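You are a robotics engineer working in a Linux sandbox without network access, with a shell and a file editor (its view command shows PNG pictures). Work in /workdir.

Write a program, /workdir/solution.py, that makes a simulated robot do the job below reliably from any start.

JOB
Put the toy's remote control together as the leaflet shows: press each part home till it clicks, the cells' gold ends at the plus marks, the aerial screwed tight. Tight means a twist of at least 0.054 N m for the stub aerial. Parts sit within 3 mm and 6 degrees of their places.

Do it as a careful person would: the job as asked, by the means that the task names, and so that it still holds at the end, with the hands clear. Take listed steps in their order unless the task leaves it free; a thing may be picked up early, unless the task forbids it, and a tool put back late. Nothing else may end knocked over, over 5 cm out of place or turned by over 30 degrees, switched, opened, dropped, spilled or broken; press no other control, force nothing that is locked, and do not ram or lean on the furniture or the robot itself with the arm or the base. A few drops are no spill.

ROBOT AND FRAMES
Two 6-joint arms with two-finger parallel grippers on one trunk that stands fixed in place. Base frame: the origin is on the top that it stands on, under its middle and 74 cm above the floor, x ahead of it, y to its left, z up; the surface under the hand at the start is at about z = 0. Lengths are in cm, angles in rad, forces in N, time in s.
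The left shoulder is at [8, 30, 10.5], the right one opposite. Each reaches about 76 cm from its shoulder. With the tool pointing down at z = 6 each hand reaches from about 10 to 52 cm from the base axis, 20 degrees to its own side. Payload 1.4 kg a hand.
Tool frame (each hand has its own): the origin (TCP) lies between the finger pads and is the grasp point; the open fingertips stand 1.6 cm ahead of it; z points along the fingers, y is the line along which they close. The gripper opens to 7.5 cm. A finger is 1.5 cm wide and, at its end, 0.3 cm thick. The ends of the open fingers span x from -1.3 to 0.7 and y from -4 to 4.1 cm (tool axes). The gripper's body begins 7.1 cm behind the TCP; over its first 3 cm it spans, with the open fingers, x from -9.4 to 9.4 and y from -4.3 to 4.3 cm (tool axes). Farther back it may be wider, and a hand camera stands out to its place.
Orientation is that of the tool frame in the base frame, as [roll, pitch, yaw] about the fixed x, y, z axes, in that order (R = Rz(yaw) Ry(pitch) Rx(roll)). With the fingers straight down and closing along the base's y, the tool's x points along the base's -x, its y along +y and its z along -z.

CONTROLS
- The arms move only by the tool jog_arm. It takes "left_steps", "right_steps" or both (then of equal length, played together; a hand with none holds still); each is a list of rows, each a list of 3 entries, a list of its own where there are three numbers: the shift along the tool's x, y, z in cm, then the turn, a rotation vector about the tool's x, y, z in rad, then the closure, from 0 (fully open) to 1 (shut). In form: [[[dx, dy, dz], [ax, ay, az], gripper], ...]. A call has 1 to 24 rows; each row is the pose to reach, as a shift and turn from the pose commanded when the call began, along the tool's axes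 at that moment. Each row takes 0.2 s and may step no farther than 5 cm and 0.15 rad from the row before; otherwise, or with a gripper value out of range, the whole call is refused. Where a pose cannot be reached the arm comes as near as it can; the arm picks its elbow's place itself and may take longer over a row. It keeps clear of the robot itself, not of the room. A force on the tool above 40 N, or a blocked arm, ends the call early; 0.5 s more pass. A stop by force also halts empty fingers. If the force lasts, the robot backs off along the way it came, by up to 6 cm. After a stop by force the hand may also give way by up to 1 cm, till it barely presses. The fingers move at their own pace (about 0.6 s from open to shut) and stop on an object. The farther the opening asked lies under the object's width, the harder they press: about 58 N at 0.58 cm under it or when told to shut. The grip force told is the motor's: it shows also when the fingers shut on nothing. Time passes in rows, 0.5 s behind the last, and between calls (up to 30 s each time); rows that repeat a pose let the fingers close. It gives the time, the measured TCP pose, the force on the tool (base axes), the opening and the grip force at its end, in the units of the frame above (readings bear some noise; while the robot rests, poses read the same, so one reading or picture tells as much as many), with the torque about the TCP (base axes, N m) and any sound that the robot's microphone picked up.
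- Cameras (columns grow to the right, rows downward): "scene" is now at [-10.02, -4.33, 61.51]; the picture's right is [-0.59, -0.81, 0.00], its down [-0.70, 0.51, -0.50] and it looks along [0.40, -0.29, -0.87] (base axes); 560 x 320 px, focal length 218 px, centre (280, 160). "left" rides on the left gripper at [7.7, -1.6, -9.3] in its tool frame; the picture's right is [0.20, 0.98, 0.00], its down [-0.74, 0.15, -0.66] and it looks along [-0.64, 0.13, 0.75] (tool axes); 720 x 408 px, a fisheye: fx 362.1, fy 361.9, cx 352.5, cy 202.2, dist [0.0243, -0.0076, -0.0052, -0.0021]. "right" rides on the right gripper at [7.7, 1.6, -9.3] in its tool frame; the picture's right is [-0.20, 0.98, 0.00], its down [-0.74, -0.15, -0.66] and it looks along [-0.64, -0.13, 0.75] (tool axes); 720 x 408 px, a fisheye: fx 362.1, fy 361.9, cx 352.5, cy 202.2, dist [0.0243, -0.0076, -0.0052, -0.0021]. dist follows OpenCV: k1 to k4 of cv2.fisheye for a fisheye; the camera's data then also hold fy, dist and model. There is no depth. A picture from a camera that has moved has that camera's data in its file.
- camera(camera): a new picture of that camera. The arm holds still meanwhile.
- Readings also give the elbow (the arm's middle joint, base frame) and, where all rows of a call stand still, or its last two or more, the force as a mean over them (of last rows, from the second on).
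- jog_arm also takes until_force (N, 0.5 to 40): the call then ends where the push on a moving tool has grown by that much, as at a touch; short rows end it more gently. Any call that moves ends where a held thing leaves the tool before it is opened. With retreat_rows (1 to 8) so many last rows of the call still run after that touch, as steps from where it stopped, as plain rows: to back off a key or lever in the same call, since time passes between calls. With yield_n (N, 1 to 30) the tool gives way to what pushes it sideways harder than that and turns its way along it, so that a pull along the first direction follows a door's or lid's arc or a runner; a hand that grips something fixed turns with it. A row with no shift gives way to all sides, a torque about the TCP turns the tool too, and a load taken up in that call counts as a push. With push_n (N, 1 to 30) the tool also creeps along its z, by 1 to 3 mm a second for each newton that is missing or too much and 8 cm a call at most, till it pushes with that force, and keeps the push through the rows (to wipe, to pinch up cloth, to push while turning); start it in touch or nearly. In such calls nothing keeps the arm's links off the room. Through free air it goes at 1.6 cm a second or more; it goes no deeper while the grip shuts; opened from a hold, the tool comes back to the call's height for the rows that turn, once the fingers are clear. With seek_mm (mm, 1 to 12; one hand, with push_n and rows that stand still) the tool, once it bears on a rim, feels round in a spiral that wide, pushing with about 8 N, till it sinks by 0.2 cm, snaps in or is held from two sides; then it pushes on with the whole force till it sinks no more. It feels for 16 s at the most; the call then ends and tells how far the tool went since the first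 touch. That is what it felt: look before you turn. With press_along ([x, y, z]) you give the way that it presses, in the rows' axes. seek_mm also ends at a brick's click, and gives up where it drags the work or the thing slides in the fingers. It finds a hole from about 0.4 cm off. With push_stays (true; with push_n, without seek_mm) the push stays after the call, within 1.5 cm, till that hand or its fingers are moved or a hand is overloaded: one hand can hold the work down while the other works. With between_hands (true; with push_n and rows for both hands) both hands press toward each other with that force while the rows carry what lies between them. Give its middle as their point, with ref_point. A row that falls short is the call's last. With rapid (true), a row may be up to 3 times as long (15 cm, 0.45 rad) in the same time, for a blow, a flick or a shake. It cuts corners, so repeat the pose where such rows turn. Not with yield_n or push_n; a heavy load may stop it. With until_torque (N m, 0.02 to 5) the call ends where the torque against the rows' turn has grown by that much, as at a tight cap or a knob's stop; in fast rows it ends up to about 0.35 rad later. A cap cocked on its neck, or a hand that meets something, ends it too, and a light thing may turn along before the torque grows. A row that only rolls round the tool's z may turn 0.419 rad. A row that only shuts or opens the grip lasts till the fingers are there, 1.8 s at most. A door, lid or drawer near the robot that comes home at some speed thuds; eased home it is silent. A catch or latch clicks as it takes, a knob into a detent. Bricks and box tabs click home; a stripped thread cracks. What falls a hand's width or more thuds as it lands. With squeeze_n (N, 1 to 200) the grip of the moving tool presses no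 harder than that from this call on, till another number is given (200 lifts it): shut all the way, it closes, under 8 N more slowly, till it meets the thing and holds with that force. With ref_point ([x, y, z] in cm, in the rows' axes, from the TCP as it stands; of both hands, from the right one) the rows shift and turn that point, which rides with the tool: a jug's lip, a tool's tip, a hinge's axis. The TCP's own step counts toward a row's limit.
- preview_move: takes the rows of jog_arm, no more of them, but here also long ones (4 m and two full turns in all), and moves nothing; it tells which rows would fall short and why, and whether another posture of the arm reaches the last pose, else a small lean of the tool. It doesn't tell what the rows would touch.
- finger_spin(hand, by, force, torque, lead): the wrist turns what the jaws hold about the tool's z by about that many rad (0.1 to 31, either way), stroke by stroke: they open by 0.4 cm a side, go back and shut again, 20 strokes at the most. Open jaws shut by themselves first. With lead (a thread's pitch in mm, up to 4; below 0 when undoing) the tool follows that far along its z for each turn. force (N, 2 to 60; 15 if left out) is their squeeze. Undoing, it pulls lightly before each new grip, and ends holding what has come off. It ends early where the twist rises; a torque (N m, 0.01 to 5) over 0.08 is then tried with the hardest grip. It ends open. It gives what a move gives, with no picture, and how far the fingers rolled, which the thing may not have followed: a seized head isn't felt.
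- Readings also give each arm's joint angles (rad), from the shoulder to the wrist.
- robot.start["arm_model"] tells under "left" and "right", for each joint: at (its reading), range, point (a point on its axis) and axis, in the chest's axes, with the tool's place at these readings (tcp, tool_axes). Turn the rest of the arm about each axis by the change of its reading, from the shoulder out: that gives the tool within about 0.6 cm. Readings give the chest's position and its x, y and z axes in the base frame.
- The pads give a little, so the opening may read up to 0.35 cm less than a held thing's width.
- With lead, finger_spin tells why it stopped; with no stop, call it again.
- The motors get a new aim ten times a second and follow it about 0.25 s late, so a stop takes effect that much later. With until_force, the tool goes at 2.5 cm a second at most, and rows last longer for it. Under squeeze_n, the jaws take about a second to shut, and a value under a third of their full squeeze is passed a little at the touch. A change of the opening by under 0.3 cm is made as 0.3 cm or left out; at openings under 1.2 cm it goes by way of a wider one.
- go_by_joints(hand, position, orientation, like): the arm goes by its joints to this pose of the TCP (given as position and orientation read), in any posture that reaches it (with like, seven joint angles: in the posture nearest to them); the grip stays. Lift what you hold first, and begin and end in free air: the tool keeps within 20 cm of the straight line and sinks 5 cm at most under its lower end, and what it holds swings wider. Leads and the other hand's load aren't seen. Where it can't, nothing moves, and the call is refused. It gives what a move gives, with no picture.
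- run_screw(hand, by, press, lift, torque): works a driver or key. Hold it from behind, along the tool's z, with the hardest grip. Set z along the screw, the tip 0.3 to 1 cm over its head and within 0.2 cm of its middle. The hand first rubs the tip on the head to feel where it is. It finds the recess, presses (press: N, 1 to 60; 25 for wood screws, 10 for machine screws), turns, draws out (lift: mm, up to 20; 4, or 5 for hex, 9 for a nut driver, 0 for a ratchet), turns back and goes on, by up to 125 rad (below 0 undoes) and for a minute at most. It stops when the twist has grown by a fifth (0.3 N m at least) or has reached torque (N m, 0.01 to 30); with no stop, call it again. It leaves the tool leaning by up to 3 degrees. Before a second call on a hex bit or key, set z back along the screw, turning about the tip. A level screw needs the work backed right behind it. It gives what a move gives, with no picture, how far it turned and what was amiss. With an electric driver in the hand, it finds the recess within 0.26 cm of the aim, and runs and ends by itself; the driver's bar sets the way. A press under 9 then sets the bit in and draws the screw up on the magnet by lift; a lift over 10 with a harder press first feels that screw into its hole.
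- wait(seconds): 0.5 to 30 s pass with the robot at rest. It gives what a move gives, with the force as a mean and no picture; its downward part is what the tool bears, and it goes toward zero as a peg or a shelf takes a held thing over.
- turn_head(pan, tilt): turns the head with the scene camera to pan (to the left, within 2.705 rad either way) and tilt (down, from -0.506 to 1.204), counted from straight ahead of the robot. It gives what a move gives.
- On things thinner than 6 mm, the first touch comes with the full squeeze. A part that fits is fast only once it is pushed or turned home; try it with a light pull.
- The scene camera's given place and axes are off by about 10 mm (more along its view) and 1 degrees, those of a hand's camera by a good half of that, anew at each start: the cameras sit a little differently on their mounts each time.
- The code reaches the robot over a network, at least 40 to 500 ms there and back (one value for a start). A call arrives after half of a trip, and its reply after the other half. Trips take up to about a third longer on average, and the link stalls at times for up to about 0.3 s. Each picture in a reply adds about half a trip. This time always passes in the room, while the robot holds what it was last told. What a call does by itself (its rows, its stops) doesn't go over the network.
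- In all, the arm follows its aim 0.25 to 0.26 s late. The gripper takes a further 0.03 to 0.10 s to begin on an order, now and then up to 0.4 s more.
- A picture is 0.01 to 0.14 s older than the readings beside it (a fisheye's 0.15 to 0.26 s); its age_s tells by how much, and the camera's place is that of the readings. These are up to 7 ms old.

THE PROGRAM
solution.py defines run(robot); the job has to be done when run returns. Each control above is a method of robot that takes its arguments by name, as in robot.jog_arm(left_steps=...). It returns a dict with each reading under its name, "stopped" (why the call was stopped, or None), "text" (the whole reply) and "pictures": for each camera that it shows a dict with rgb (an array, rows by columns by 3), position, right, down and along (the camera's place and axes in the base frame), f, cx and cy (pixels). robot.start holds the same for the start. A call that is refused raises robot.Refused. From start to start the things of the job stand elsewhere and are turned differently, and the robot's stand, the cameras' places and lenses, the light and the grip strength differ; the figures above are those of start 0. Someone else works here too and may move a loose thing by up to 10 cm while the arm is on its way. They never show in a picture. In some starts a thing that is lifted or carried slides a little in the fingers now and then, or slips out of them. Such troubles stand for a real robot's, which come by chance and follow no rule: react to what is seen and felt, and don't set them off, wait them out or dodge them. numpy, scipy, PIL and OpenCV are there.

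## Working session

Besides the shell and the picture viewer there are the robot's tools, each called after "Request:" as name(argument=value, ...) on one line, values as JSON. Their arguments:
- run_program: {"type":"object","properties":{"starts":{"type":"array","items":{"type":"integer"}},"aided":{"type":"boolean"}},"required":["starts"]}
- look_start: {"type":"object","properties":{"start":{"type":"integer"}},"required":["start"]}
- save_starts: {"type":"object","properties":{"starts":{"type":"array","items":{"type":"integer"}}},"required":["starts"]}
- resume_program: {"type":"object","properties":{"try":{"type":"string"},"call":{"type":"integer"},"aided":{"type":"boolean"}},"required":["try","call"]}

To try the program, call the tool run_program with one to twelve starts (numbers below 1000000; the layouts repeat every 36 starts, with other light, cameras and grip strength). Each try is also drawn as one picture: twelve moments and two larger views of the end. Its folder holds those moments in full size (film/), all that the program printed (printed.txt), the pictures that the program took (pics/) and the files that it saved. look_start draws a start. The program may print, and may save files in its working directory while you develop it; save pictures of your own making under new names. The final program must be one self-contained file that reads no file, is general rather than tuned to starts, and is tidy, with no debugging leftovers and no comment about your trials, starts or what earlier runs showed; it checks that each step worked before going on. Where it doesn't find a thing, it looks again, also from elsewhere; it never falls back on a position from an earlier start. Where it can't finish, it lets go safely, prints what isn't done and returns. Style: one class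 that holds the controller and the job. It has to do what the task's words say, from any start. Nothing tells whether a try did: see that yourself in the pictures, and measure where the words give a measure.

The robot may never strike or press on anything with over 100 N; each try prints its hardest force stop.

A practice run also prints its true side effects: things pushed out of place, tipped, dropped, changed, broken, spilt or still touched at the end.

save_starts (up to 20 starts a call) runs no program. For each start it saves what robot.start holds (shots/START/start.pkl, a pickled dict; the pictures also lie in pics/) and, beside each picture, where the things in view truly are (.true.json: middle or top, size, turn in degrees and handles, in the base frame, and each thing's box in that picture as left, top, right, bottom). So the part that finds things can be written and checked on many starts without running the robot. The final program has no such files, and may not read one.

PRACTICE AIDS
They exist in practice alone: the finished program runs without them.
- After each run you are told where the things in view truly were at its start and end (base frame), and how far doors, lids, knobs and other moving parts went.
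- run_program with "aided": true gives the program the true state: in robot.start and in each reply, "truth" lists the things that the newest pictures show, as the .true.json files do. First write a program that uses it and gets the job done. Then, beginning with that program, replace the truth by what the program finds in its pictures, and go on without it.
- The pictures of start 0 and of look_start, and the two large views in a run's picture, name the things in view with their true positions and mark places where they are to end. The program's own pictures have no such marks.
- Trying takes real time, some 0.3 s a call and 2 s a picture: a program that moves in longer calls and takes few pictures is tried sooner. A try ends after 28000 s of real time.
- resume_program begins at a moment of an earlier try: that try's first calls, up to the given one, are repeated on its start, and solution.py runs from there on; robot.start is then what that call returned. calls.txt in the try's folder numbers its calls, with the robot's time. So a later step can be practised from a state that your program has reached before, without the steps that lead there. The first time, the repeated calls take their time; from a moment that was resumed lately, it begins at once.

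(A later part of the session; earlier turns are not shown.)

View /workdir/pics/m.png

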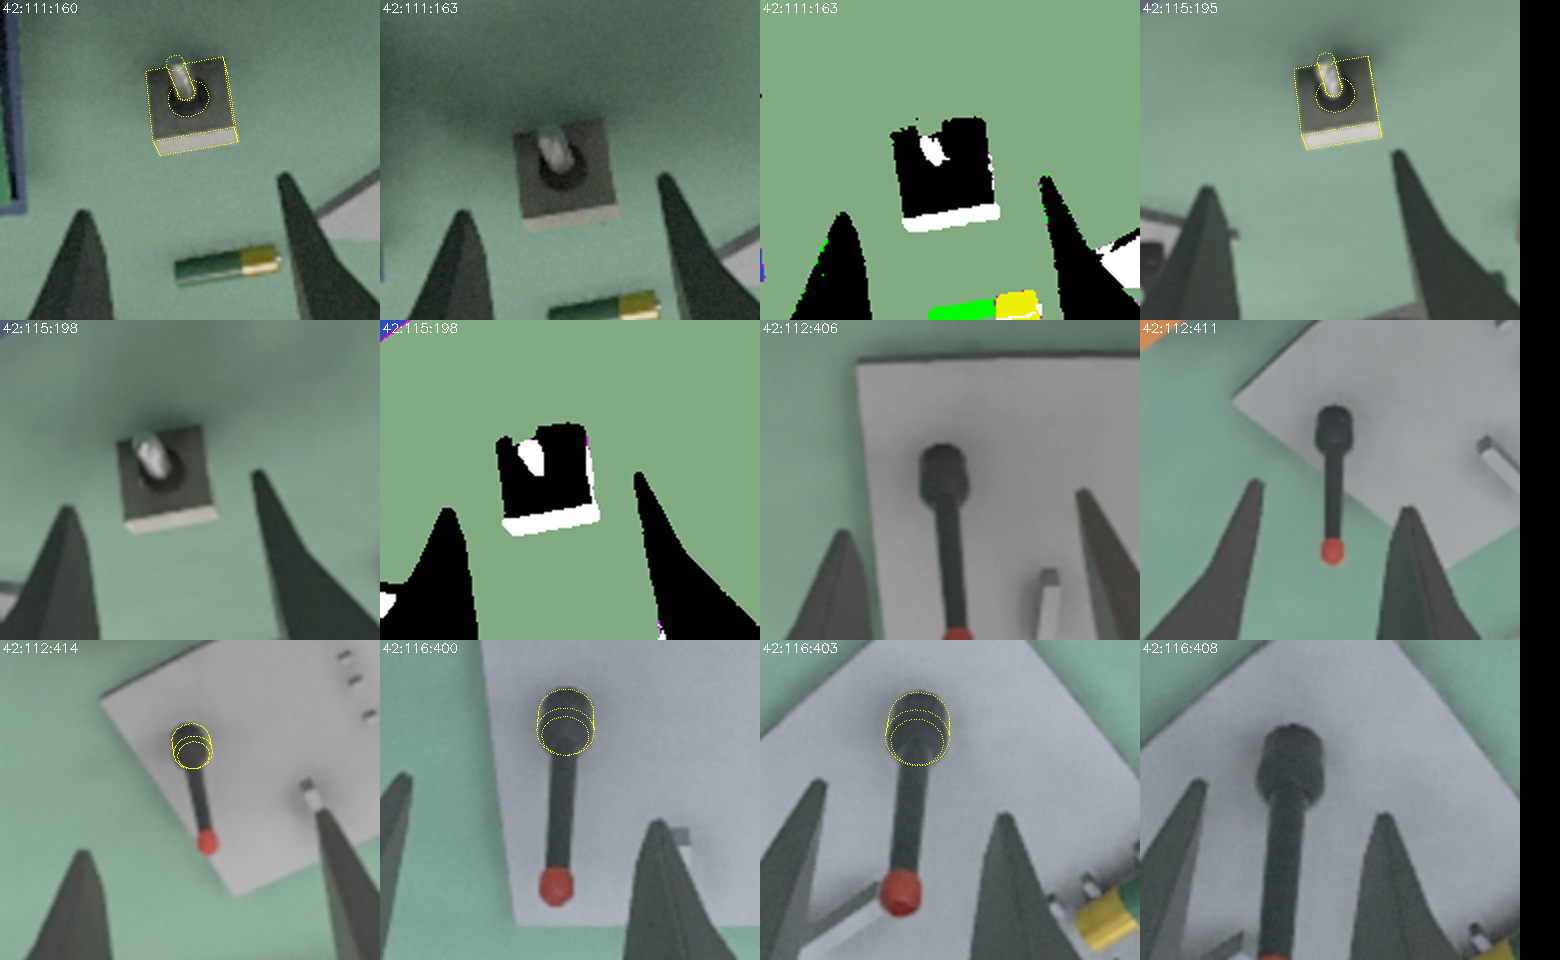

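```bash
cd /workdir; wc -l src/*.py; cat src/b_parts.py
```

```text
   221 src/a_geom.py
   185 src/b_parts.py
   235 src/c_vision.py
   176 src/d_arm.py
   216 src/e_motion.py
   221 src/f_look.py
    99 src/g_plan.py
   287 src/h_handle.py
   116 src/i_find.py
   209 src/j_job.py
  1965 total


# ---------------------------------------------------------------- the parts

TABLE, NAVY, PALE, DARK, RED, ORANGE, SKY, GREEN, GOLD = range(9)

# Each colour against the table's: brightness, red over green, blue over green (as logs), spread of the hue.
TONES = [(TABLE, 0.05, 0.0, 0.0, 0.05), (TABLE, -0.3, 0.0, 0.0, 0.05), (TABLE, -0.65, -0.03, -0.02, 0.05),
         (NAVY, -0.6, 0.1, 0.54, 0.1), (NAVY, -1.0, -0.02, 0.48, 0.11), (NAVY, -1.55, -0.03, 0.62, 0.15),
         (PALE, 0.4, 0.33, 0.12, 0.07), (PALE, 0.0, 0.29, 0.1, 0.07), (PALE, -0.3, 0.26, 0.08, 0.06),
         (DARK, -0.85, 0.3, 0.13, 0.08), (DARK, -1.3, 0.17, 0.07, 0.1), (DARK, -1.9, 0.3, 0.0, 0.16),
         (RED, -0.55, 1.45, 0.0, 0.2), (RED, -0.9, 1.2, 0.02, 0.18),
         (ORANGE, -0.2, 0.96, -0.59, 0.15), (ORANGE, -0.8, 0.79, -0.46, 0.15), (ORANGE, -1.3, 0.8, -0.4, 0.15),
         (SKY, -0.13, -0.45, 0.49, 0.14), (SKY, -0.7, -0.6, 0.42, 0.14),
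         (GREEN, -0.62, -0.6, -0.33, 0.1), (GREEN, -1.1, -0.62, -0.32, 0.1),
         (GREEN, -0.62, -0.27, -0.17, 0.07), (GREEN, -1.0, -0.33, -0.2, 0.07),
         (GOLD, -0.25, 0.47, -0.9, 0.2), (GOLD, -0.7, 0.25, -0.8, 0.2), (GOLD, 0.2, 0.45, -0.5, 0.12)]

BOARD_ROW, CELL_ROW, STUD = 1.15, -1.905, 6.86
RIM, CELL_RADIUS, REST_TOP = 1.15, 0.69, 0.6
TIP, TIP_X = 1.6, 0.16
LYING = pose((0, 1.35, 1.0), PI / 2 * EX)


def disc(x, y, radius, z, tag=DARK):
    return rod(x, y, radius, z, z + 0.005, tag)


def case_solids():
    solids = [block(0, 0, 14.9, 6.1, 0, 0.25, NAVY), block(0, -0.74, 14, 0.24, 0, RIM, NAVY),
              rod(0, BOARD_ROW, 0.29, 0.25, 1.17, NAVY), rod(STUD, BOARD_ROW, 0.19, RIM, 3.38, PALE),
              rod(-STUD, BOARD_ROW, 0.2, RIM, 1.62, NAVY)]
    for side in (1, -1):
        solids += [block(side * 6.865, 0, 1.27, 6.2, 0, RIM, NAVY), block(0, side * 2.982, 12.46, 0.236, 0, RIM, NAVY),
                   rod(side * 5.62, BOARD_ROW, 0.4, 0.25, 1.17, NAVY), rod(side * 5.62, BOARD_ROW, 0.18, 1.17, 1.7, NAVY),
                   rod(side * STUD, CELL_ROW, 0.2, RIM, 1.62, NAVY),
                   block(side * 2.81, CELL_ROW, 3.04, 1.24, 0.25, 0.26, PALE)]
        for x in (1.0, 4.62):
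            solids.append(block(side * x, CELL_ROW, 0.42, 2.0, 0.25, 0.63, NAVY))
            solids += [block(side * x, CELL_ROW + y, 0.42, 0.25, 0.25, RIM, NAVY) for y in (0.875, -0.875)]
    for x in (-5.61, 0, 5.61):
        tab = block(x, CELL_ROW, 0.54, 1.0, 0.25, 1.58, NAVY)
        solids += [tab, loft(tab.high, block(x, CELL_ROW, 0.08, 1.0, 0, 1.74, PALE).high, PALE)]
    return solids


def board_solids():
    """The sides of the can and of the pins mirror the board, so only their tops show pale."""
    solids = [block(0, 0, 12.2, 2.9, 0, 0.16, GREEN), block(1.9, 0, 1.62, 1.79, 0.16, 1.07, GREEN),
              block(1.9, 0, 1.62, 1.79, 1.07, 1.08, PALE), rod(0, 0, 0.2, 0.16, 0.63, DARK)]
    for side in (1, -1):
        pins = [(-1.9, side * 0.7)] + [(side * 4.1 + x, y) for x in (0.5, -0.5) for y in (0.5, -0.5)]
        solids += [disc(side * 5.6, 0, 0.19, 0.16)] + [disc(x, y, 0.125, 0.7, PALE) for x, y in pins]
    return solids


def switch_solids():
    return [block(0, 0, 2, 2, 0, 0.9, PALE), rod(0, 0, 0.51, 0.9, 1.21, DARK, 0.23), rod(0, 0, 0.2, 1.21, 2.66, PALE)]


def face_solids():
    solids = [block(0, 0, 15, 3.8, 0, 1.44, ORANGE), disc(6.83, 0, 0.27, 1.44)]
    solids += [disc(x, 0, 0.62, 1.44) for x in (-4.1, 0, 4.1)]
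    for side in (1, -1):
        arrow = side * np.array([(1.51, 0), (1.02, 0.26), (1.02, -0.26)])
        solids += [prism(arrow + (4.1, 0), 1.44, 1.445, DARK), prism(arrow[:, ::-1] - (4.1, 0), 1.44, 1.445, DARK)]
    return solids


def aerial_solids():
    return [rod(0, 0, 0.666, 0, 1.34, DARK), rod(0, 0, 0.666, 1.34, 1.89, DARK, 0.35), rod(0, 0, 0.317, 1.89, 6.48, DARK, 0.228),
            rod(0, 0, 0.224, 6.48, 6.58, RED, 0.324), rod(0, 0, 0.324, 6.58, 6.95, RED), rod(0, 0, 0.324, 6.95, 7.2, RED, 0.18)]


def cell_solids():
    return moved(pose(turn=PI / 2 * EY), [rod(0, 0, 0.68, -2.5, 0.86, GREEN), rod(0, 0, 0.695, 0.86, 2.5, GOLD)])


def finger_solids(opening):
    """Both fingers in the tool's frame; each ring is z, the far x, the inner y and the outer y."""
    rings = [(1.44, -0.4, -0.02, 0.275), (-1.21, -2.87, 0.08, 0.74), (-6.16, -6.7, 0.39, 2.8)]
    solids = []
    for side in (1, -1):
        loops = [[(x, side * (opening / 2 + y), z) for x, y in ((0.72, inner), (0.72, outer), (far, outer), (far, inner))]
                 for z, far, inner, outer in rings]
        solids += [loft(a, b, DARK) for a, b in zip(loops, loops[1:])]
    return solids


def kind(solids, colours, period=2 * PI, stand=0.0):
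    """A kind of part; period is the turn about its z after which it looks the same (0: any), stand its z on the table."""
    corners = np.vstack([np.vstack([s.low, s.high]) for s in solids])
    return Rec(solids=solids, colours=colours, period=period, stand=stand, low=corners.min(0), high=corners.max(0),
               lift=max(4.5, corners[:, 2].max() + 1))


KINDS = {
    "case": kind(case_solids(), [NAVY, ORANGE]),
    "rest": kind([block(0, 0, 16, 12.4, REST_TOP - 0.02, REST_TOP, PALE)], [PALE], PI),
    "board": kind(board_solids(), [GREEN]),
    "switch": kind(switch_solids(), [PALE], PI / 2),
    "lying switch": kind(moved(LYING, switch_solids()), [PALE]),
    "button": kind([rod(0, 0, 0.815, 0, 0.54, RED), rod(0, 0, 0.58, 0.54, 1.58, RED),
                    rod(0, 0, 0.58, 1.58, 1.8, RED, 0.46)], [RED], 0),
    "module": kind([block(0, 0, 1.3, 2.6, 0, 0.87, SKY)], [SKY], PI),
    "face cover": kind(face_solids(), [ORANGE]),
    "knob": kind([rod(0, 0, 0.75, 0, 0.97, DARK), rod(0, 0, 0.75, 0.97, 1.17, DARK, 0.61)], [DARK], 0),
    "aerial": kind(aerial_solids(), [DARK], 0),
    "cell": kind(cell_solids(), [GREEN, GOLD], stand=CELL_RADIUS),
    "battery cover": kind([block(0, 0, 15, 2.35, 0, 1.19, NAVY)], [NAVY], PI),
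}
KINDS["case"].high[2] = 1.75
LARGE = ["case", "rest", "face cover", "battery cover"]
SMALL = ["board", "aerial", "module", "button"] + 2 * ["cell", "lying switch", "knob"]


def new_thing(name):
    """A thing with its pose in the base frame, in_tool while a hand holds it and seated once it is put in the case.

    It is fast when it is known to sit home. Sightings of one group show it lying at one and the same spot.
    """
    return Rec(name=name, kind=KINDS[name], pose=None, seen=False, group=None, holder=None, in_tool=None, anchor=None,
               place=None, seated=None, fast=False)


def grasp(x, tip, yaw, pitch=0.0):
    """The tool in a part's frame, with its fingertips at that x and height; at yaw 0 it closes along the part's y."""
    turn = rotation(yaw * EZ) @ rotation(pitch * EY) @ DOWN
    return pose((x, 0, tip + 0.45 * abs(np.sin(pitch))), turn) @ pose((-0.05, 0, -TIP))


def grasps(width, spots, tip, yaws=(0, PI), pitches=(0, -0.2, 0.2, -0.4, 0.4, -0.6, 0.6), ground=0.0, spare=1.6):
    """Ways to hold a part; spots are x and cost, ground is the height of what lies under the open fingertips."""
    return [Rec(tool=grasp(x, tip, yaw, pitch), width=width, cost=cost + 3 * abs(pitch), ground=ground, spare=spare, feels=True)
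            for x, cost in spots for yaw in yaws for pitch in pitches]


def slanted(hold, slant, opening):
    """A hold leant sideways, so that one fingertip stands that much higher than the other."""
    tips = pose(carry(hold.tool, (0.05, 0, TIP)))
    lift = max(0, hold.ground + 0.05 + 0.6 * abs(slant) - tips[2, 3])
    return shifted(tips @ pose(turn=slant / opening * np.cross(EZ, hold.tool[:3, 1])) @ inverse(tips) @ hold.tool, lift * EZ)


ROUND = np.arange(12) * PI / 6
GRASPS = {
    "case": grasps(6.2, [(0, 0), (2.5, 0.5), (-2.5, 0.5)], 0.3),
    "board": grasps(1.79, [(1.9, 0)], 0.4, ground=0.16, spare=0.75),
    "switch": grasps(2.0, [(0, 0)], 0.28, ROUND[::3]),
    "lying switch": [Rec(tool=flat(0, 0.85, 0, -PI / 2) @ grasp(0, 0.4, yaw, lean * np.cos(yaw)), width=2.0,
                         cost=abs(lean - 0.6) / 2, ground=0.0, spare=1.6, feels=False)
                     for yaw in (0, PI) for lean in (0.6, 0.5, 0.4, 0.2, 0, -0.2, -0.4, -0.6)],
    "button": grasps(1.16, [(0, 0)], 0.9, ROUND),
    "module": grasps(2.6, [(0, 0)], 0.28),
    "face cover": grasps(3.8, [(0, 0)], 0.7),
    "knob": grasps(1.5, [(0, 0)], 0.3, ROUND),
    "aerial": grasps(1.36, [(0, 0)], 0.5, ROUND, (0,)),
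    "cell": grasps(1.38, [(0, 0)], -0.2, ground=-CELL_RADIUS),
    "battery cover": grasps(2.35, [(-3, 0)], 0.8, (0,)) + grasps(2.35, [(3, 0)], 0.8, (PI,)),
}


PUSHES = (8, 12, 17, 22, 27, 31)
GRIP, THREAD, TIGHT = 55, 8 * PI, 0.054


def place(name, x, y, z, rim, entered, spot=None, pushes=PUSHES, free=False, tilt=0.0):
    """A part's place in the case.

    Beside its pins it comes to rest rim above it; below entered it is on them. It takes the pushes while it is held,
    and shut fingertips press it at spot. Unless it is free, the fingers close across the case, leaning by tilt.
    """
    return Rec(name=name, pose=flat(x, y, z), rim=rim, entered=entered, pushes=pushes, free=free, tilt=tilt,
               spot=None if spot is None else np.add((x, y, z), spot))


PLACES = [place("board", 0, BOARD_ROW, 1.2, 0.57, 0.35, (1.9, 0, 1.4)),
          *[place("switch", x, BOARD_ROW, 1.36, 0.54, 0.33, (0, 0, 2.9)) for x in (4.1, -4.1)],
          place("button", 0, BOARD_ROW, 1.36, 0.5, 0.25, pushes=(8,)),
          place("module", -1.9, BOARD_ROW, 1.36, 0.54, 0.33, (0, 0, 1.2)),
          place("face cover", 0, 1.18, 1.2, 2.2, 0.35, (-1.7, 0, 1.8)),
          *[place("knob", x, BOARD_ROW, 3.26, 0.8, 0.45, (0, 0, 1.5), free=True) for x in (4.1, -4.1)],
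          place("aerial", STUD, BOARD_ROW, 3.0, 0.4, 0.2, pushes=(8,), free=True),
          *[place("cell", x, CELL_ROW, 1.36, 1.0, 0.78, (0, 0, 1.25), pushes=(), tilt=0.15) for x in (2.81, -2.81)],
          place("battery cover", 0, -1.92, 1.2, 0.85, None, (0, 0, 1.7), pushes=())]
```

```bash
cd /workdir; cat src/a_geom.py src/c_vision.py
```

```text
"""Assembles the toy's remote control with two arms and their cameras.

Lengths are in cm and angles in rad. Poses are 4 x 4 matrices. Every part has a
solid model whose edges are fitted to the hand cameras' pictures; the part in the
fingers is steered to its seat by what one picture shows of both.
"""
from types import SimpleNamespace as Rec

import cv2
import numpy as np
from scipy.ndimage import distance_transform_edt
from scipy.sparse.csgraph import dijkstra
from scipy.spatial import ConvexHull
from scipy.spatial.transform import Rotation

PI = np.pi
EX, EY, EZ = np.eye(3)
DOWN = np.diag([-1.0, 1.0, -1.0])


# ---------------------------------------------------------------- rigid motions

def unit(v):
    v = np.asarray(v, float)
    return v / (np.linalg.norm(v, axis=-1, keepdims=True) + 1e-12)


def wrap(angle, period=2 * PI):
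    return (angle + period / 2) % period - period / 2


def rotation(vector):
    return cv2.Rodrigues(np.asarray(vector, float))[0]


def rotvec(matrix):
    return Rotation.from_matrix(matrix).as_rotvec()


def pose(position=(0, 0, 0), turn=None):
    T = np.eye(4)
    T[:3, 3] = position
    if turn is not None:
        T[:3, :3] = turn if np.ndim(turn) == 2 else rotation(turn)
    return T


def flat(x, y, z=0.0, yaw=0.0):
    return pose((x, y, z), yaw * EZ)


def inverse(T):
    return pose(-T[:3, :3].T @ T[:3, 3], T[:3, :3].T)


def carry(T, points):
    return np.asarray(points, float) @ T[:3, :3].T + T[:3, 3]


def nudge(T, twist):
    """T shifted and turned along its own axes."""
    return T @ pose(twist[:3], twist[3:])


def offset(A, B):
    """The twist that nudges A onto B."""
    D = inverse(A) @ B
    return np.r_[D[:3, 3], rotvec(D[:3, :3])]


def yaw_of(T):
    return np.arctan2(T[1, 0], T[0, 0])


def shifted(T, shift):
    return pose(shift) @ T


def withdrawn(tools, distance, back=False):
    """Tool poses lifted by that much, or drawn back along the fingers."""
    return tools @ pose(-distance * EZ) if back else shifted(tools, distance * EZ)


def outline(T, half):
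    """The corners of a rectangle about T, seen from above."""
    corners = np.array([[1, 1, 0], [-1, 1, 0], [-1, -1, 0], [1, -1, 0]]) * [half[0], half[1], 0]
    return carry(T, corners)[:, :2]


# ---------------------------------------------------------------- solid models

def loft(low, high, tag, curved=False):
    """The convex solid between two polygons that have as many corners."""
    low, high = np.asarray(low, float), np.asarray(high, float)
    corners = np.vstack([low, high])
    centre = corners.mean(0)
    low_next, high_next = np.roll(low, -1, 0), np.roll(high, -1, 0)
    caps = [np.cross(ring, np.roll(ring, -1, 0)).sum(0) for ring in (low, high)]
    normals = unit(np.vstack([np.cross(high_next - low, high - low_next)] + caps))
    anchors = np.vstack([(low + high + low_next + high_next) / 4, low.mean(0), high.mean(0)])
    normals *= np.sign(((anchors - centre) * normals).sum(1))[:, None]
    return Rec(low=low, high=high, low_next=low_next, high_next=high_next, tag=tag, curved=curved,
               normals=normals, reach=(normals * anchors).sum(1), centre=centre,
               radius=np.linalg.norm(corners - centre, axis=1).max())


def prism(polygon, z0, z1, tag):
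    return loft([(x, y, z0) for x, y in polygon], [(x, y, z1) for x, y in polygon], tag)


def block(x, y, length, width, z0, z1, tag):
    return prism(outline(flat(x, y), (length / 2, width / 2)), z0, z1, tag)


def rod(x, y, radius, z0, z1, tag, top=None):
    count = 32 if radius > 0.4 else 14
    angles = np.arange(count) * 2 * PI / count
    ring = np.c_[np.cos(angles), np.sin(angles), np.zeros(count)] * (1 + (PI / count) ** 2 / 3)
    return loft(ring * radius + (x, y, z0), ring * (top or radius) + (x, y, z1), tag, True)


def moved(T, solids):
    return [loft(carry(T, s.low), carry(T, s.high), s.tag, s.curved) for s in solids]


def cast(scene, rays):
    """Depth, surface tag, normal and body number at the first hit of each camera ray."""
    depth = np.full(len(rays), np.inf)
    tags = np.full(len(rays), TABLE)
    normals = np.zeros((len(rays), 3))
    bodies = np.full(len(rays), -1)
    for number, (solids, T) in enumerate(scene):
        eye = inverse(T)[:3, 3]
        local = rays @ T[:3, :3]
        for s in solids:
            towards = s.centre - eye
            near = np.flatnonzero(local @ towards > np.sqrt(max(towards @ towards - s.radius ** 2, 0)))
            if not len(near):
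                continue
            slope = local[near] @ s.normals.T
            t = (s.reach - s.normals @ eye) / np.where(slope == 0, 1e-12, slope)
            entering = np.where(slope < 0, t, -np.inf)
            t_in = entering.max(1)
            hit = (t_in < np.where(slope >= 0, t, np.inf).min(1)) & (t_in > 0) & (t_in < depth[near] - 1e-4)
            near = near[hit]
            depth[near], tags[near], bodies[near] = t_in[hit], s.tag, number
            normals[near] = s.normals[entering[hit].argmax(1)] @ T[:3, :3].T
    return depth, tags, normals, bodies


def edge_points(solids, eye, spacing):
    """Points, with their directions, on the edges of the solids that face the eye."""
    starts, ends = [], []
    for s in solids:
        front = s.normals @ eye > s.reach
        side, before = front[:-2], np.roll(front[:-2], 1)
        upright = side ^ before if s.curved else side | before
        for a, b, keep in ((s.low, s.low_next, side | front[-2]), (s.high, s.high_next, side | front[-1]),
                           (s.low, s.high, upright)):
            starts.append(a[keep])
            ends.append(b[keep])
    starts, spans = np.vstack(starts), np.vstack(ends) - np.vstack(starts)
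    lengths = np.linalg.norm(spans, axis=1)
    total = np.r_[0, np.cumsum(lengths)]
    along = np.arange(spacing / 2, total[-1], spacing)
    edge = np.searchsorted(total, along, side="right") - 1
    share = (along - total[edge]) / lengths[edge]
    return starts[edge] + share[:, None] * spans[edge], unit(spans[edge])


# ---------------------------------------------------------------- cameras

def project(lens, points):
    """Pixels of points given in the camera's frame."""
    radius = np.hypot(points[..., 0], points[..., 1]) + 1e-12
    if lens.dist is None:
        scale = 1 / np.maximum(points[..., 2], 1e-3)
    else:
        angle = np.arctan2(radius, points[..., 2])
        scale = angle * np.polyval(np.r_[lens.dist[::-1], 1], np.minimum(angle, 1.25) ** 2) / radius
    return points[..., :2] * scale[..., None] * lens.focal + lens.centre


def rays_of(lens, pixels):
    xy = (np.asarray(pixels, float) - lens.centre) / lens.focal
    if lens.dist is None:
        return unit(np.concatenate([xy, np.ones_like(xy[..., :1])], -1))
    radius = np.linalg.norm(xy, axis=-1, keepdims=True)
    angle = radius
    for _ in range(6):
        angle = radius / np.polyval(np.r_[lens.dist[::-1], 1], np.minimum(angle, 1.25) ** 2)
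    return np.concatenate([unit(xy) * np.sin(angle), np.cos(angle)], -1)


def on_plane(lens, camera, pixels, height=0.0):
    """Where the rays through the pixels meet a level plane."""
    rays = rays_of(lens, pixels) @ camera[:3, :3].T
    return camera[:3, 3] + rays * ((height - camera[2, 3]) / np.minimum(rays[..., 2:], -1e-3))


def in_frame(lens, pixels, margin=2):
    return ((pixels >= margin) & (pixels <= lens.size - 1 - margin)).all(-1)


def lens_of(picture):
    dist = np.array(picture["dist"], float) if picture.get("dist") is not None else None
    return Rec(focal=np.array([picture["f"], picture.get("fy") or picture["f"]], float), dist=dist,
               centre=np.array([picture["cx"], picture["cy"]], float), size=np.array(picture["rgb"].shape[1::-1]))


def camera_of(picture):
    axes = np.array([picture["right"], picture["down"], picture["along"]], float).T
    return pose(picture["position"], Rotation.from_matrix(axes).as_matrix())


def sample(image, pixels):
    pixels = np.asarray(pixels, np.float32)
    grid = pixels.reshape(-1, pixels.shape[-2], 2)
    found = cv2.remap(image, grid, None, cv2.INTER_LINEAR, borderMode=cv2.BORDER_REPLICATE)
    return found.reshape(pixels.shape[:-1] + image.shape[2:])



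# ---------------------------------------------------------------- finding parts in pictures

def pixel_grid(lens, step=1):
    return np.dstack(np.meshgrid(np.arange(0, lens.size[0], step), np.arange(0, lens.size[1], step)))


def table_colour(picture):
    """The colour of the table top before the robot, which serves as the white balance."""
    lens = lens_of(picture)
    ground = on_plane(lens, camera_of(picture), pixel_grid(lens, 3))
    rgb = picture["rgb"][::3, ::3].astype(float) + 4
    near = (abs(ground[..., 0] - 25) < 18) & (abs(ground[..., 1]) < 38)
    rgb = rgb[near & (rgb[..., 1] > 1.15 * rgb[..., 0]) & (rgb[..., 1] > 45)]
    hues = np.log(rgb[:, [0, 2]] / rgb[:, 1:2])
    typical = np.median(hues, 0)
    for radius in (0.1, 0.06, 0.04):
        alike = np.linalg.norm(hues - typical, axis=1) < radius
        typical = np.median(hues[alike], 0) if alike.any() else typical
    return np.exp([typical[0], 0, typical[1]]) * np.percentile(rgb[:, 1], 60)


def develop(picture, white, camera):
    """A picture with each pixel's odds of showing each of the colours."""
    ratio = ((picture["rgb"] + 4.0) / white).astype(np.float32)
    logs = np.log(cv2.GaussianBlur(ratio, (0, 0), 0.6))
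    light, red, blue = logs.mean(2), logs[..., 0] - logs[..., 1], logs[..., 2] - logs[..., 1]
    odds = np.zeros((GOLD + 1,) + light.shape, np.float32)
    for tag, l, r, b, spread in TONES:
        misfit = ((light - l) / 0.3) ** 2 + ((red - r) ** 2 + (blue - b) ** 2) / spread ** 2
        odds[tag] = np.maximum(odds[tag], (1 + misfit / 6) ** -4)
    odds /= odds.sum(0) + 0.002
    return Rec(lens=lens_of(picture), camera=camera, odds=odds, image=np.sqrt(ratio), light=light,
               hidden=np.zeros(light.shape, bool))


def paint(shot, solids, T, grow=2):
    """The pixels that the solids cover; T places them in the camera's frame."""
    mask = np.zeros(shot.light.shape, np.uint8)
    for s in solids:
        points = carry(T, np.vstack([s.low, s.high, (s.low + s.high) / 2]))
        points = points[points[:, 2] > 0.5]
        if len(points) > 2:
            cv2.fillConvexPoly(mask, cv2.convexHull(project(shot.lens, points).round().astype(np.int32)), 1)
    return cv2.dilate(mask, np.ones((2 * grow + 1,) * 2, np.uint8)) > 0


def look_up(shot, pixels):
    """Rows and columns of the pixels, and whether anything can be seen there."""
    columns, rows = np.moveaxis(np.clip(pixels.round(), 0, shot.lens.size - 1).astype(int), -1, 0)
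    return rows, columns, in_frame(shot.lens, pixels, 0) & ~shot.hidden[rows, columns]


def probes_of(solids, T, count, others=()):
    """Points on what shows of a body and on a rim around it, with their tags (-1: rim) and weights."""
    corners = carry(T, np.vstack([np.vstack([s.low, s.high]) for s in solids]))
    ahead = unit(corners.mean(0))
    across = unit(np.cross(EY, ahead))
    axes = np.array([across, np.cross(ahead, across), ahead])
    seen = corners @ axes.T
    seen = np.clip(seen[:, :2] / np.maximum(seen[:, 2:], 1.0), -0.8, 0.8)
    step = np.sqrt(ConvexHull(seen).volume / count)
    grid = np.dstack(np.meshgrid(*[np.arange(a - 3 * step, b + 3 * step, step) for a, b in zip(seen.min(0), seen.max(0))]))
    rays = unit(np.dstack([grid, np.ones(grid.shape[:2])]).reshape(-1, 3) @ axes)
    depth, tags, _, bodies = cast([(solids, T)], rays)
    inside = (bodies == 0).reshape(grid.shape[:2])
    gap, nearest = distance_transform_edt(~inside, return_indices=True)
    depth = depth.reshape(inside.shape)[tuple(nearest)].ravel()
    keep = (gap.ravel() < 2.3) & (cast(others, rays)[0] > depth)
    keep |= not keep.any()
    tags = np.where(bodies == 0, tags, -1)[keep]
    weights = 1 / np.sqrt(np.bincount(tags + 1)[tags + 1] + 3)
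    return Rec(points=carry(inverse(T), rays[keep] * depth[keep, None]), tags=tags, weights=weights / weights.sum())


def likeness(shot, probes, colours, poses, doubt=0.3):
    """How well the picture's colours agree with a body at each of the poses, from -1 to 1."""
    points = probes.points @ poses[:, :3, :3].transpose(0, 2, 1) + poses[:, None, :3, 3]
    rows, columns, shown = look_up(shot, project(shot.lens, points))
    own = sum(shot.odds[colour, rows, columns] for colour in colours)
    agree = np.where(probes.tags < 0, 1 - own, shot.odds[probes.tags, rows, columns])
    weights = probes.weights * shown
    return ((2 * agree - 1) * weights).sum(1) / ((1 - doubt) * weights.sum(1) + doubt)


def search(shot, solids, colours, T, shifts, turns=(0.0,), count=200):
    """The best of the poses that the shifts (camera's axes) and the turns about its own z make of T."""
    found = []
    for turn in turns:
        turned = T @ flat(0, 0, 0, turn)
        poses = np.repeat(turned[None], len(shifts), 0)
        poses[:, :3, 3] += shifts
        scores = likeness(shot, probes_of(solids, turned, count), colours, poses)
        found.append((scores.max(), poses[scores.argmax()]))
    return max(found, key=lambda entry: entry[0])


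def lattice(axes, reach, steps):
    """Shifts along the axes (columns), in so many steps to each side up to each reach."""
    ticks = [np.arange(-n, n + 1) * r / max(n, 1) for r, n in zip(reach, steps)]
    return np.stack(np.meshgrid(*ticks), -1).reshape(-1, 3) @ axes.T


def visible_edges(shot, solids, T, others, spacing):
    """The body's edge points that show, with their pixels, normals and the tags on either side."""
    points, directions = edge_points(solids, inverse(T)[:3, 3], spacing)
    seen = carry(T, points)
    pixels = project(shot.lens, seen)
    normals = unit(project(shot.lens, seen + 0.01 * directions @ T[:3, :3].T) - pixels)[:, ::-1] * (1, -1)
    keep = in_frame(shot.lens, pixels, 3) & look_up(shot, pixels)[2]
    points, seen, pixels, normals = points[keep], seen[keep], pixels[keep], normals[keep]
    rays = [unit(seen)] + [rays_of(shot.lens, pixels + side * normals) for side in (-0.7, 0.7)]
    depth, tags, faces, bodies = [np.reshape(a, (3, len(points)) + a.shape[1:])
                                  for a in cast([(solids, T)] + list(others), np.vstack(rays))]
    depth = np.minimum(depth, 1e3)
    grazed = abs((faces[0] * rays[0]).sum(1)) < 0.2
    keep = depth[0] > np.linalg.norm(seen, axis=1) - np.where(grazed, 0.2, 0.03)
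    keep &= (tags[1] != tags[2]) | ((faces[1] * faces[2]).sum(1) < 0.9) | (abs(depth[1] - depth[2]) > 0.3)
    keep &= (bodies[1:] == 0).any(0)
    return Rec(points=points[keep], pixels=pixels[keep], normals=normals[keep], tags=tags[1:, keep],
               own=bodies[1:, keep] == 0)


def match(shot, edges, span):
    """How far along its normal each edge lies in the picture, and how sure that is."""
    steps = np.arange(-span - 1.5, span + 1.51, 0.25)
    line = edges.pixels[:, None] + steps[:, None] * edges.normals[:, None]
    along = (edges.normals[:, ::-1] * (1, -1))[:, None]
    profile = sum(sample(shot.image, line + k * along) for k in (-1, 0, 1)) / 3
    slope = np.linalg.norm(profile[:, 4:] - profile[:, :-4], axis=2)
    slope = cv2.GaussianBlur(slope, (7, 1), 1.5, sigmaY=0.01)[:, 3:-3]
    steps, line = steps[6:-6], line[:, 6:-6]
    odds = []
    for side in (-1.6, 1.6):
        rows, columns, _ = look_up(shot, line + side * edges.normals[:, None])
        odds.append([shot.odds[tags[:, None], rows, columns] for tags in edges.tags])
    differ = edges.tags[0] != edges.tags[1]
    gains = [np.where(differ[:, None], odds[k][k] - odds[1 - k][k], 0.4 * odds[k][k]) for k in (0, 1)]
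    colour = np.clip(np.maximum(*gains) + 0.3 * np.minimum(*gains), 0, 1)
    middle = slope[:, 1:-1]
    peak = (middle > slope[:, :-2]) & (middle >= slope[:, 2:]) & (middle > 0.015)
    sure = np.minimum(middle / 0.06, 1) * (0.15 + 0.85 * colour) * peak
    best = (sure * np.sqrt(middle) * np.exp(-(steps / span) ** 2)).argmax(1)
    index = np.arange(len(best))
    before, at, after = slope[index, best], slope[index, best + 1], slope[index, best + 2]
    shift = steps[best] + 0.125 * (before - after) / np.minimum(before - 2 * at + after, -1e-9)
    return np.where(sure[index, best] > 0, shift, 0), sure[index, best]


def belief(T, sigmas, axes=None):
    """A pose with its information matrix; the sigmas are along the axes (columns), else along its own."""
    turn = np.kron(np.eye(2), np.eye(3) if axes is None else axes.T @ T[:3, :3])
    return Rec(pose=T, information=turn.T @ np.diag(1 / np.square(sigmas)) @ turn)


def edge_equations(lens, T, edges, targets):
    """The edges' distances from their targets and how these change as T is nudged."""
    seen = carry(T, edges.points)
    pixels = project(lens, seen)
    slopes = np.stack([((project(lens, seen + 1e-3 * axis) - pixels) * edges.normals).sum(1) * 1e3
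                       for axis in T[:3, :3].T], 1)
    return ((pixels - targets) * edges.normals).sum(1), np.c_[slopes, np.cross(edges.points, slopes)]


def fit(views, T, prior, spans=(6, 4, 2.5, 1.5)):
    """Fits a body's pose in the camera's frame to its edges; each view is a shot, the solids and what else is there."""
    for span in spans:
        matches = []
        for shot, solids, others in views:
            edges = visible_edges(shot, solids, T, others, np.linalg.norm(T[:3, 3]) * 2.5 / shot.lens.focal[0])
            if len(edges.points) >= 8:
                shift, sure = match(shot, edges, span)
                matches.append((shot.lens, edges, edges.pixels + shift[:, None] * edges.normals, sure))
        if not matches:
            return Rec(pose=T, information=np.zeros((6, 6)), quality=0.0, count=0)
        sure = np.concatenate([m[3] for m in matches])
        for _ in range(4):
            misses, slopes = map(np.concatenate, zip(*[edge_equations(m[0], T, m[1], m[2]) for m in matches]))
            weights = sure / (1 + (misses / (span / 3)) ** 2)
            weights *= min(1.0, 60 / (weights.sum() + 1e-9)) / 0.4 ** 2
            information = slopes.T @ (slopes * weights[:, None])
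            pull = slopes.T @ (weights * misses) + prior.information @ offset(prior.pose, T)
            T = nudge(T, -np.linalg.solve(information + prior.information, pull))
    contrast = np.concatenate([m[1].tags[0] != m[1].tags[1] for m in matches])
    found = (abs(misses) < 1.0) & (sure > 0.25)
    return Rec(pose=T, information=information, quality=found[contrast].sum() / (contrast.sum() + 5), count=found.sum())


def blobs(shot, colours, least):
    """The pixels of each patch of these colours."""
    mask = ((sum(shot.odds[colour] for colour in colours) > 0.5) & ~shot.hidden).astype(np.uint8)
    joined = cv2.morphologyEx(mask, cv2.MORPH_CLOSE, np.ones((3, 3), np.uint8))
    count, labels, stats, _ = cv2.connectedComponentsWithStats(joined)
    return [np.argwhere(labels == k)[:, ::-1] for k in range(1, count) if stats[k, cv2.CC_STAT_AREA] >= least]


# ---------------------------------------------------------------- the room

GROUND = np.dstack(np.meshgrid(np.arange(-40, 125), np.arange(-115, 100), [0], indexing="ij")).astype(float)


def box_solid(T, low, high):
    return moved(T, [block(*np.add(low, high)[:2] / 2, *np.subtract(high, low)[:2], low[2], high[2], DARK)])[0]


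def ground_view(shot):
    """For each cell of the ground: 1 where the picture shows bare table, -1 where something else, 0 where nothing."""
    points = carry(inverse(shot.camera), GROUND)
    rows, columns, shown = look_up(shot, project(shot.lens, points))
    return (2 * shot.odds[TABLE, rows, columns] - 1) * (shown & (points[..., 2] > 1))


def table_frame(bare):
    """The middle of the table top, with x pointing away from the robot, and its half sizes."""
    mask = cv2.morphologyEx((bare > 0.2).astype(np.uint8), cv2.MORPH_OPEN, np.ones((4, 4), np.uint8))
    _, labels, stats, _ = cv2.connectedComponentsWithStats(mask)
    areas = stats[:, cv2.CC_STAT_AREA]
    cells = GROUND[(mask > 0) & (areas[labels] > 60)][:, :2]
    middle, size, angle = cv2.minAreaRect(cells.astype(np.float32))
    yaw = wrap(np.radians(angle) + PI / 2 * (size[0] > size[1]), PI)
    return flat(*middle, 0, yaw), np.sort(size) / 2 + 0.5


def leaflet_frame(bare, ahead):
    """The middle of the leaflet's foot, with x pointing to its back: a straight edge 42 cm long with bare table around it."""
    offsets = np.dstack(np.meshgrid(np.arange(-28, 29), np.arange(-28, 29), [0], indexing="ij"))
    found = []
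    for yaw in ahead + np.arange(-0.8, 0.8, 0.02):
        x, y, _ = np.moveaxis(offsets @ rotation(yaw * EZ), -1, 0)
        inside = np.clip(np.minimum(x, 21 - abs(y)), -1, 1)
        pattern = -inside * (abs(x) < 4) * (abs(y) < 25) - 0.2 * (x >= 4) * (x < 12) * (abs(y) < 18)
        scores = cv2.filter2D(bare, -1, pattern, borderType=cv2.BORDER_CONSTANT)
        found.append((scores.max(), flat(*GROUND.reshape(-1, 3)[scores.argmax()], yaw)))
    return max(found, key=lambda entry: entry[0])[1]
```

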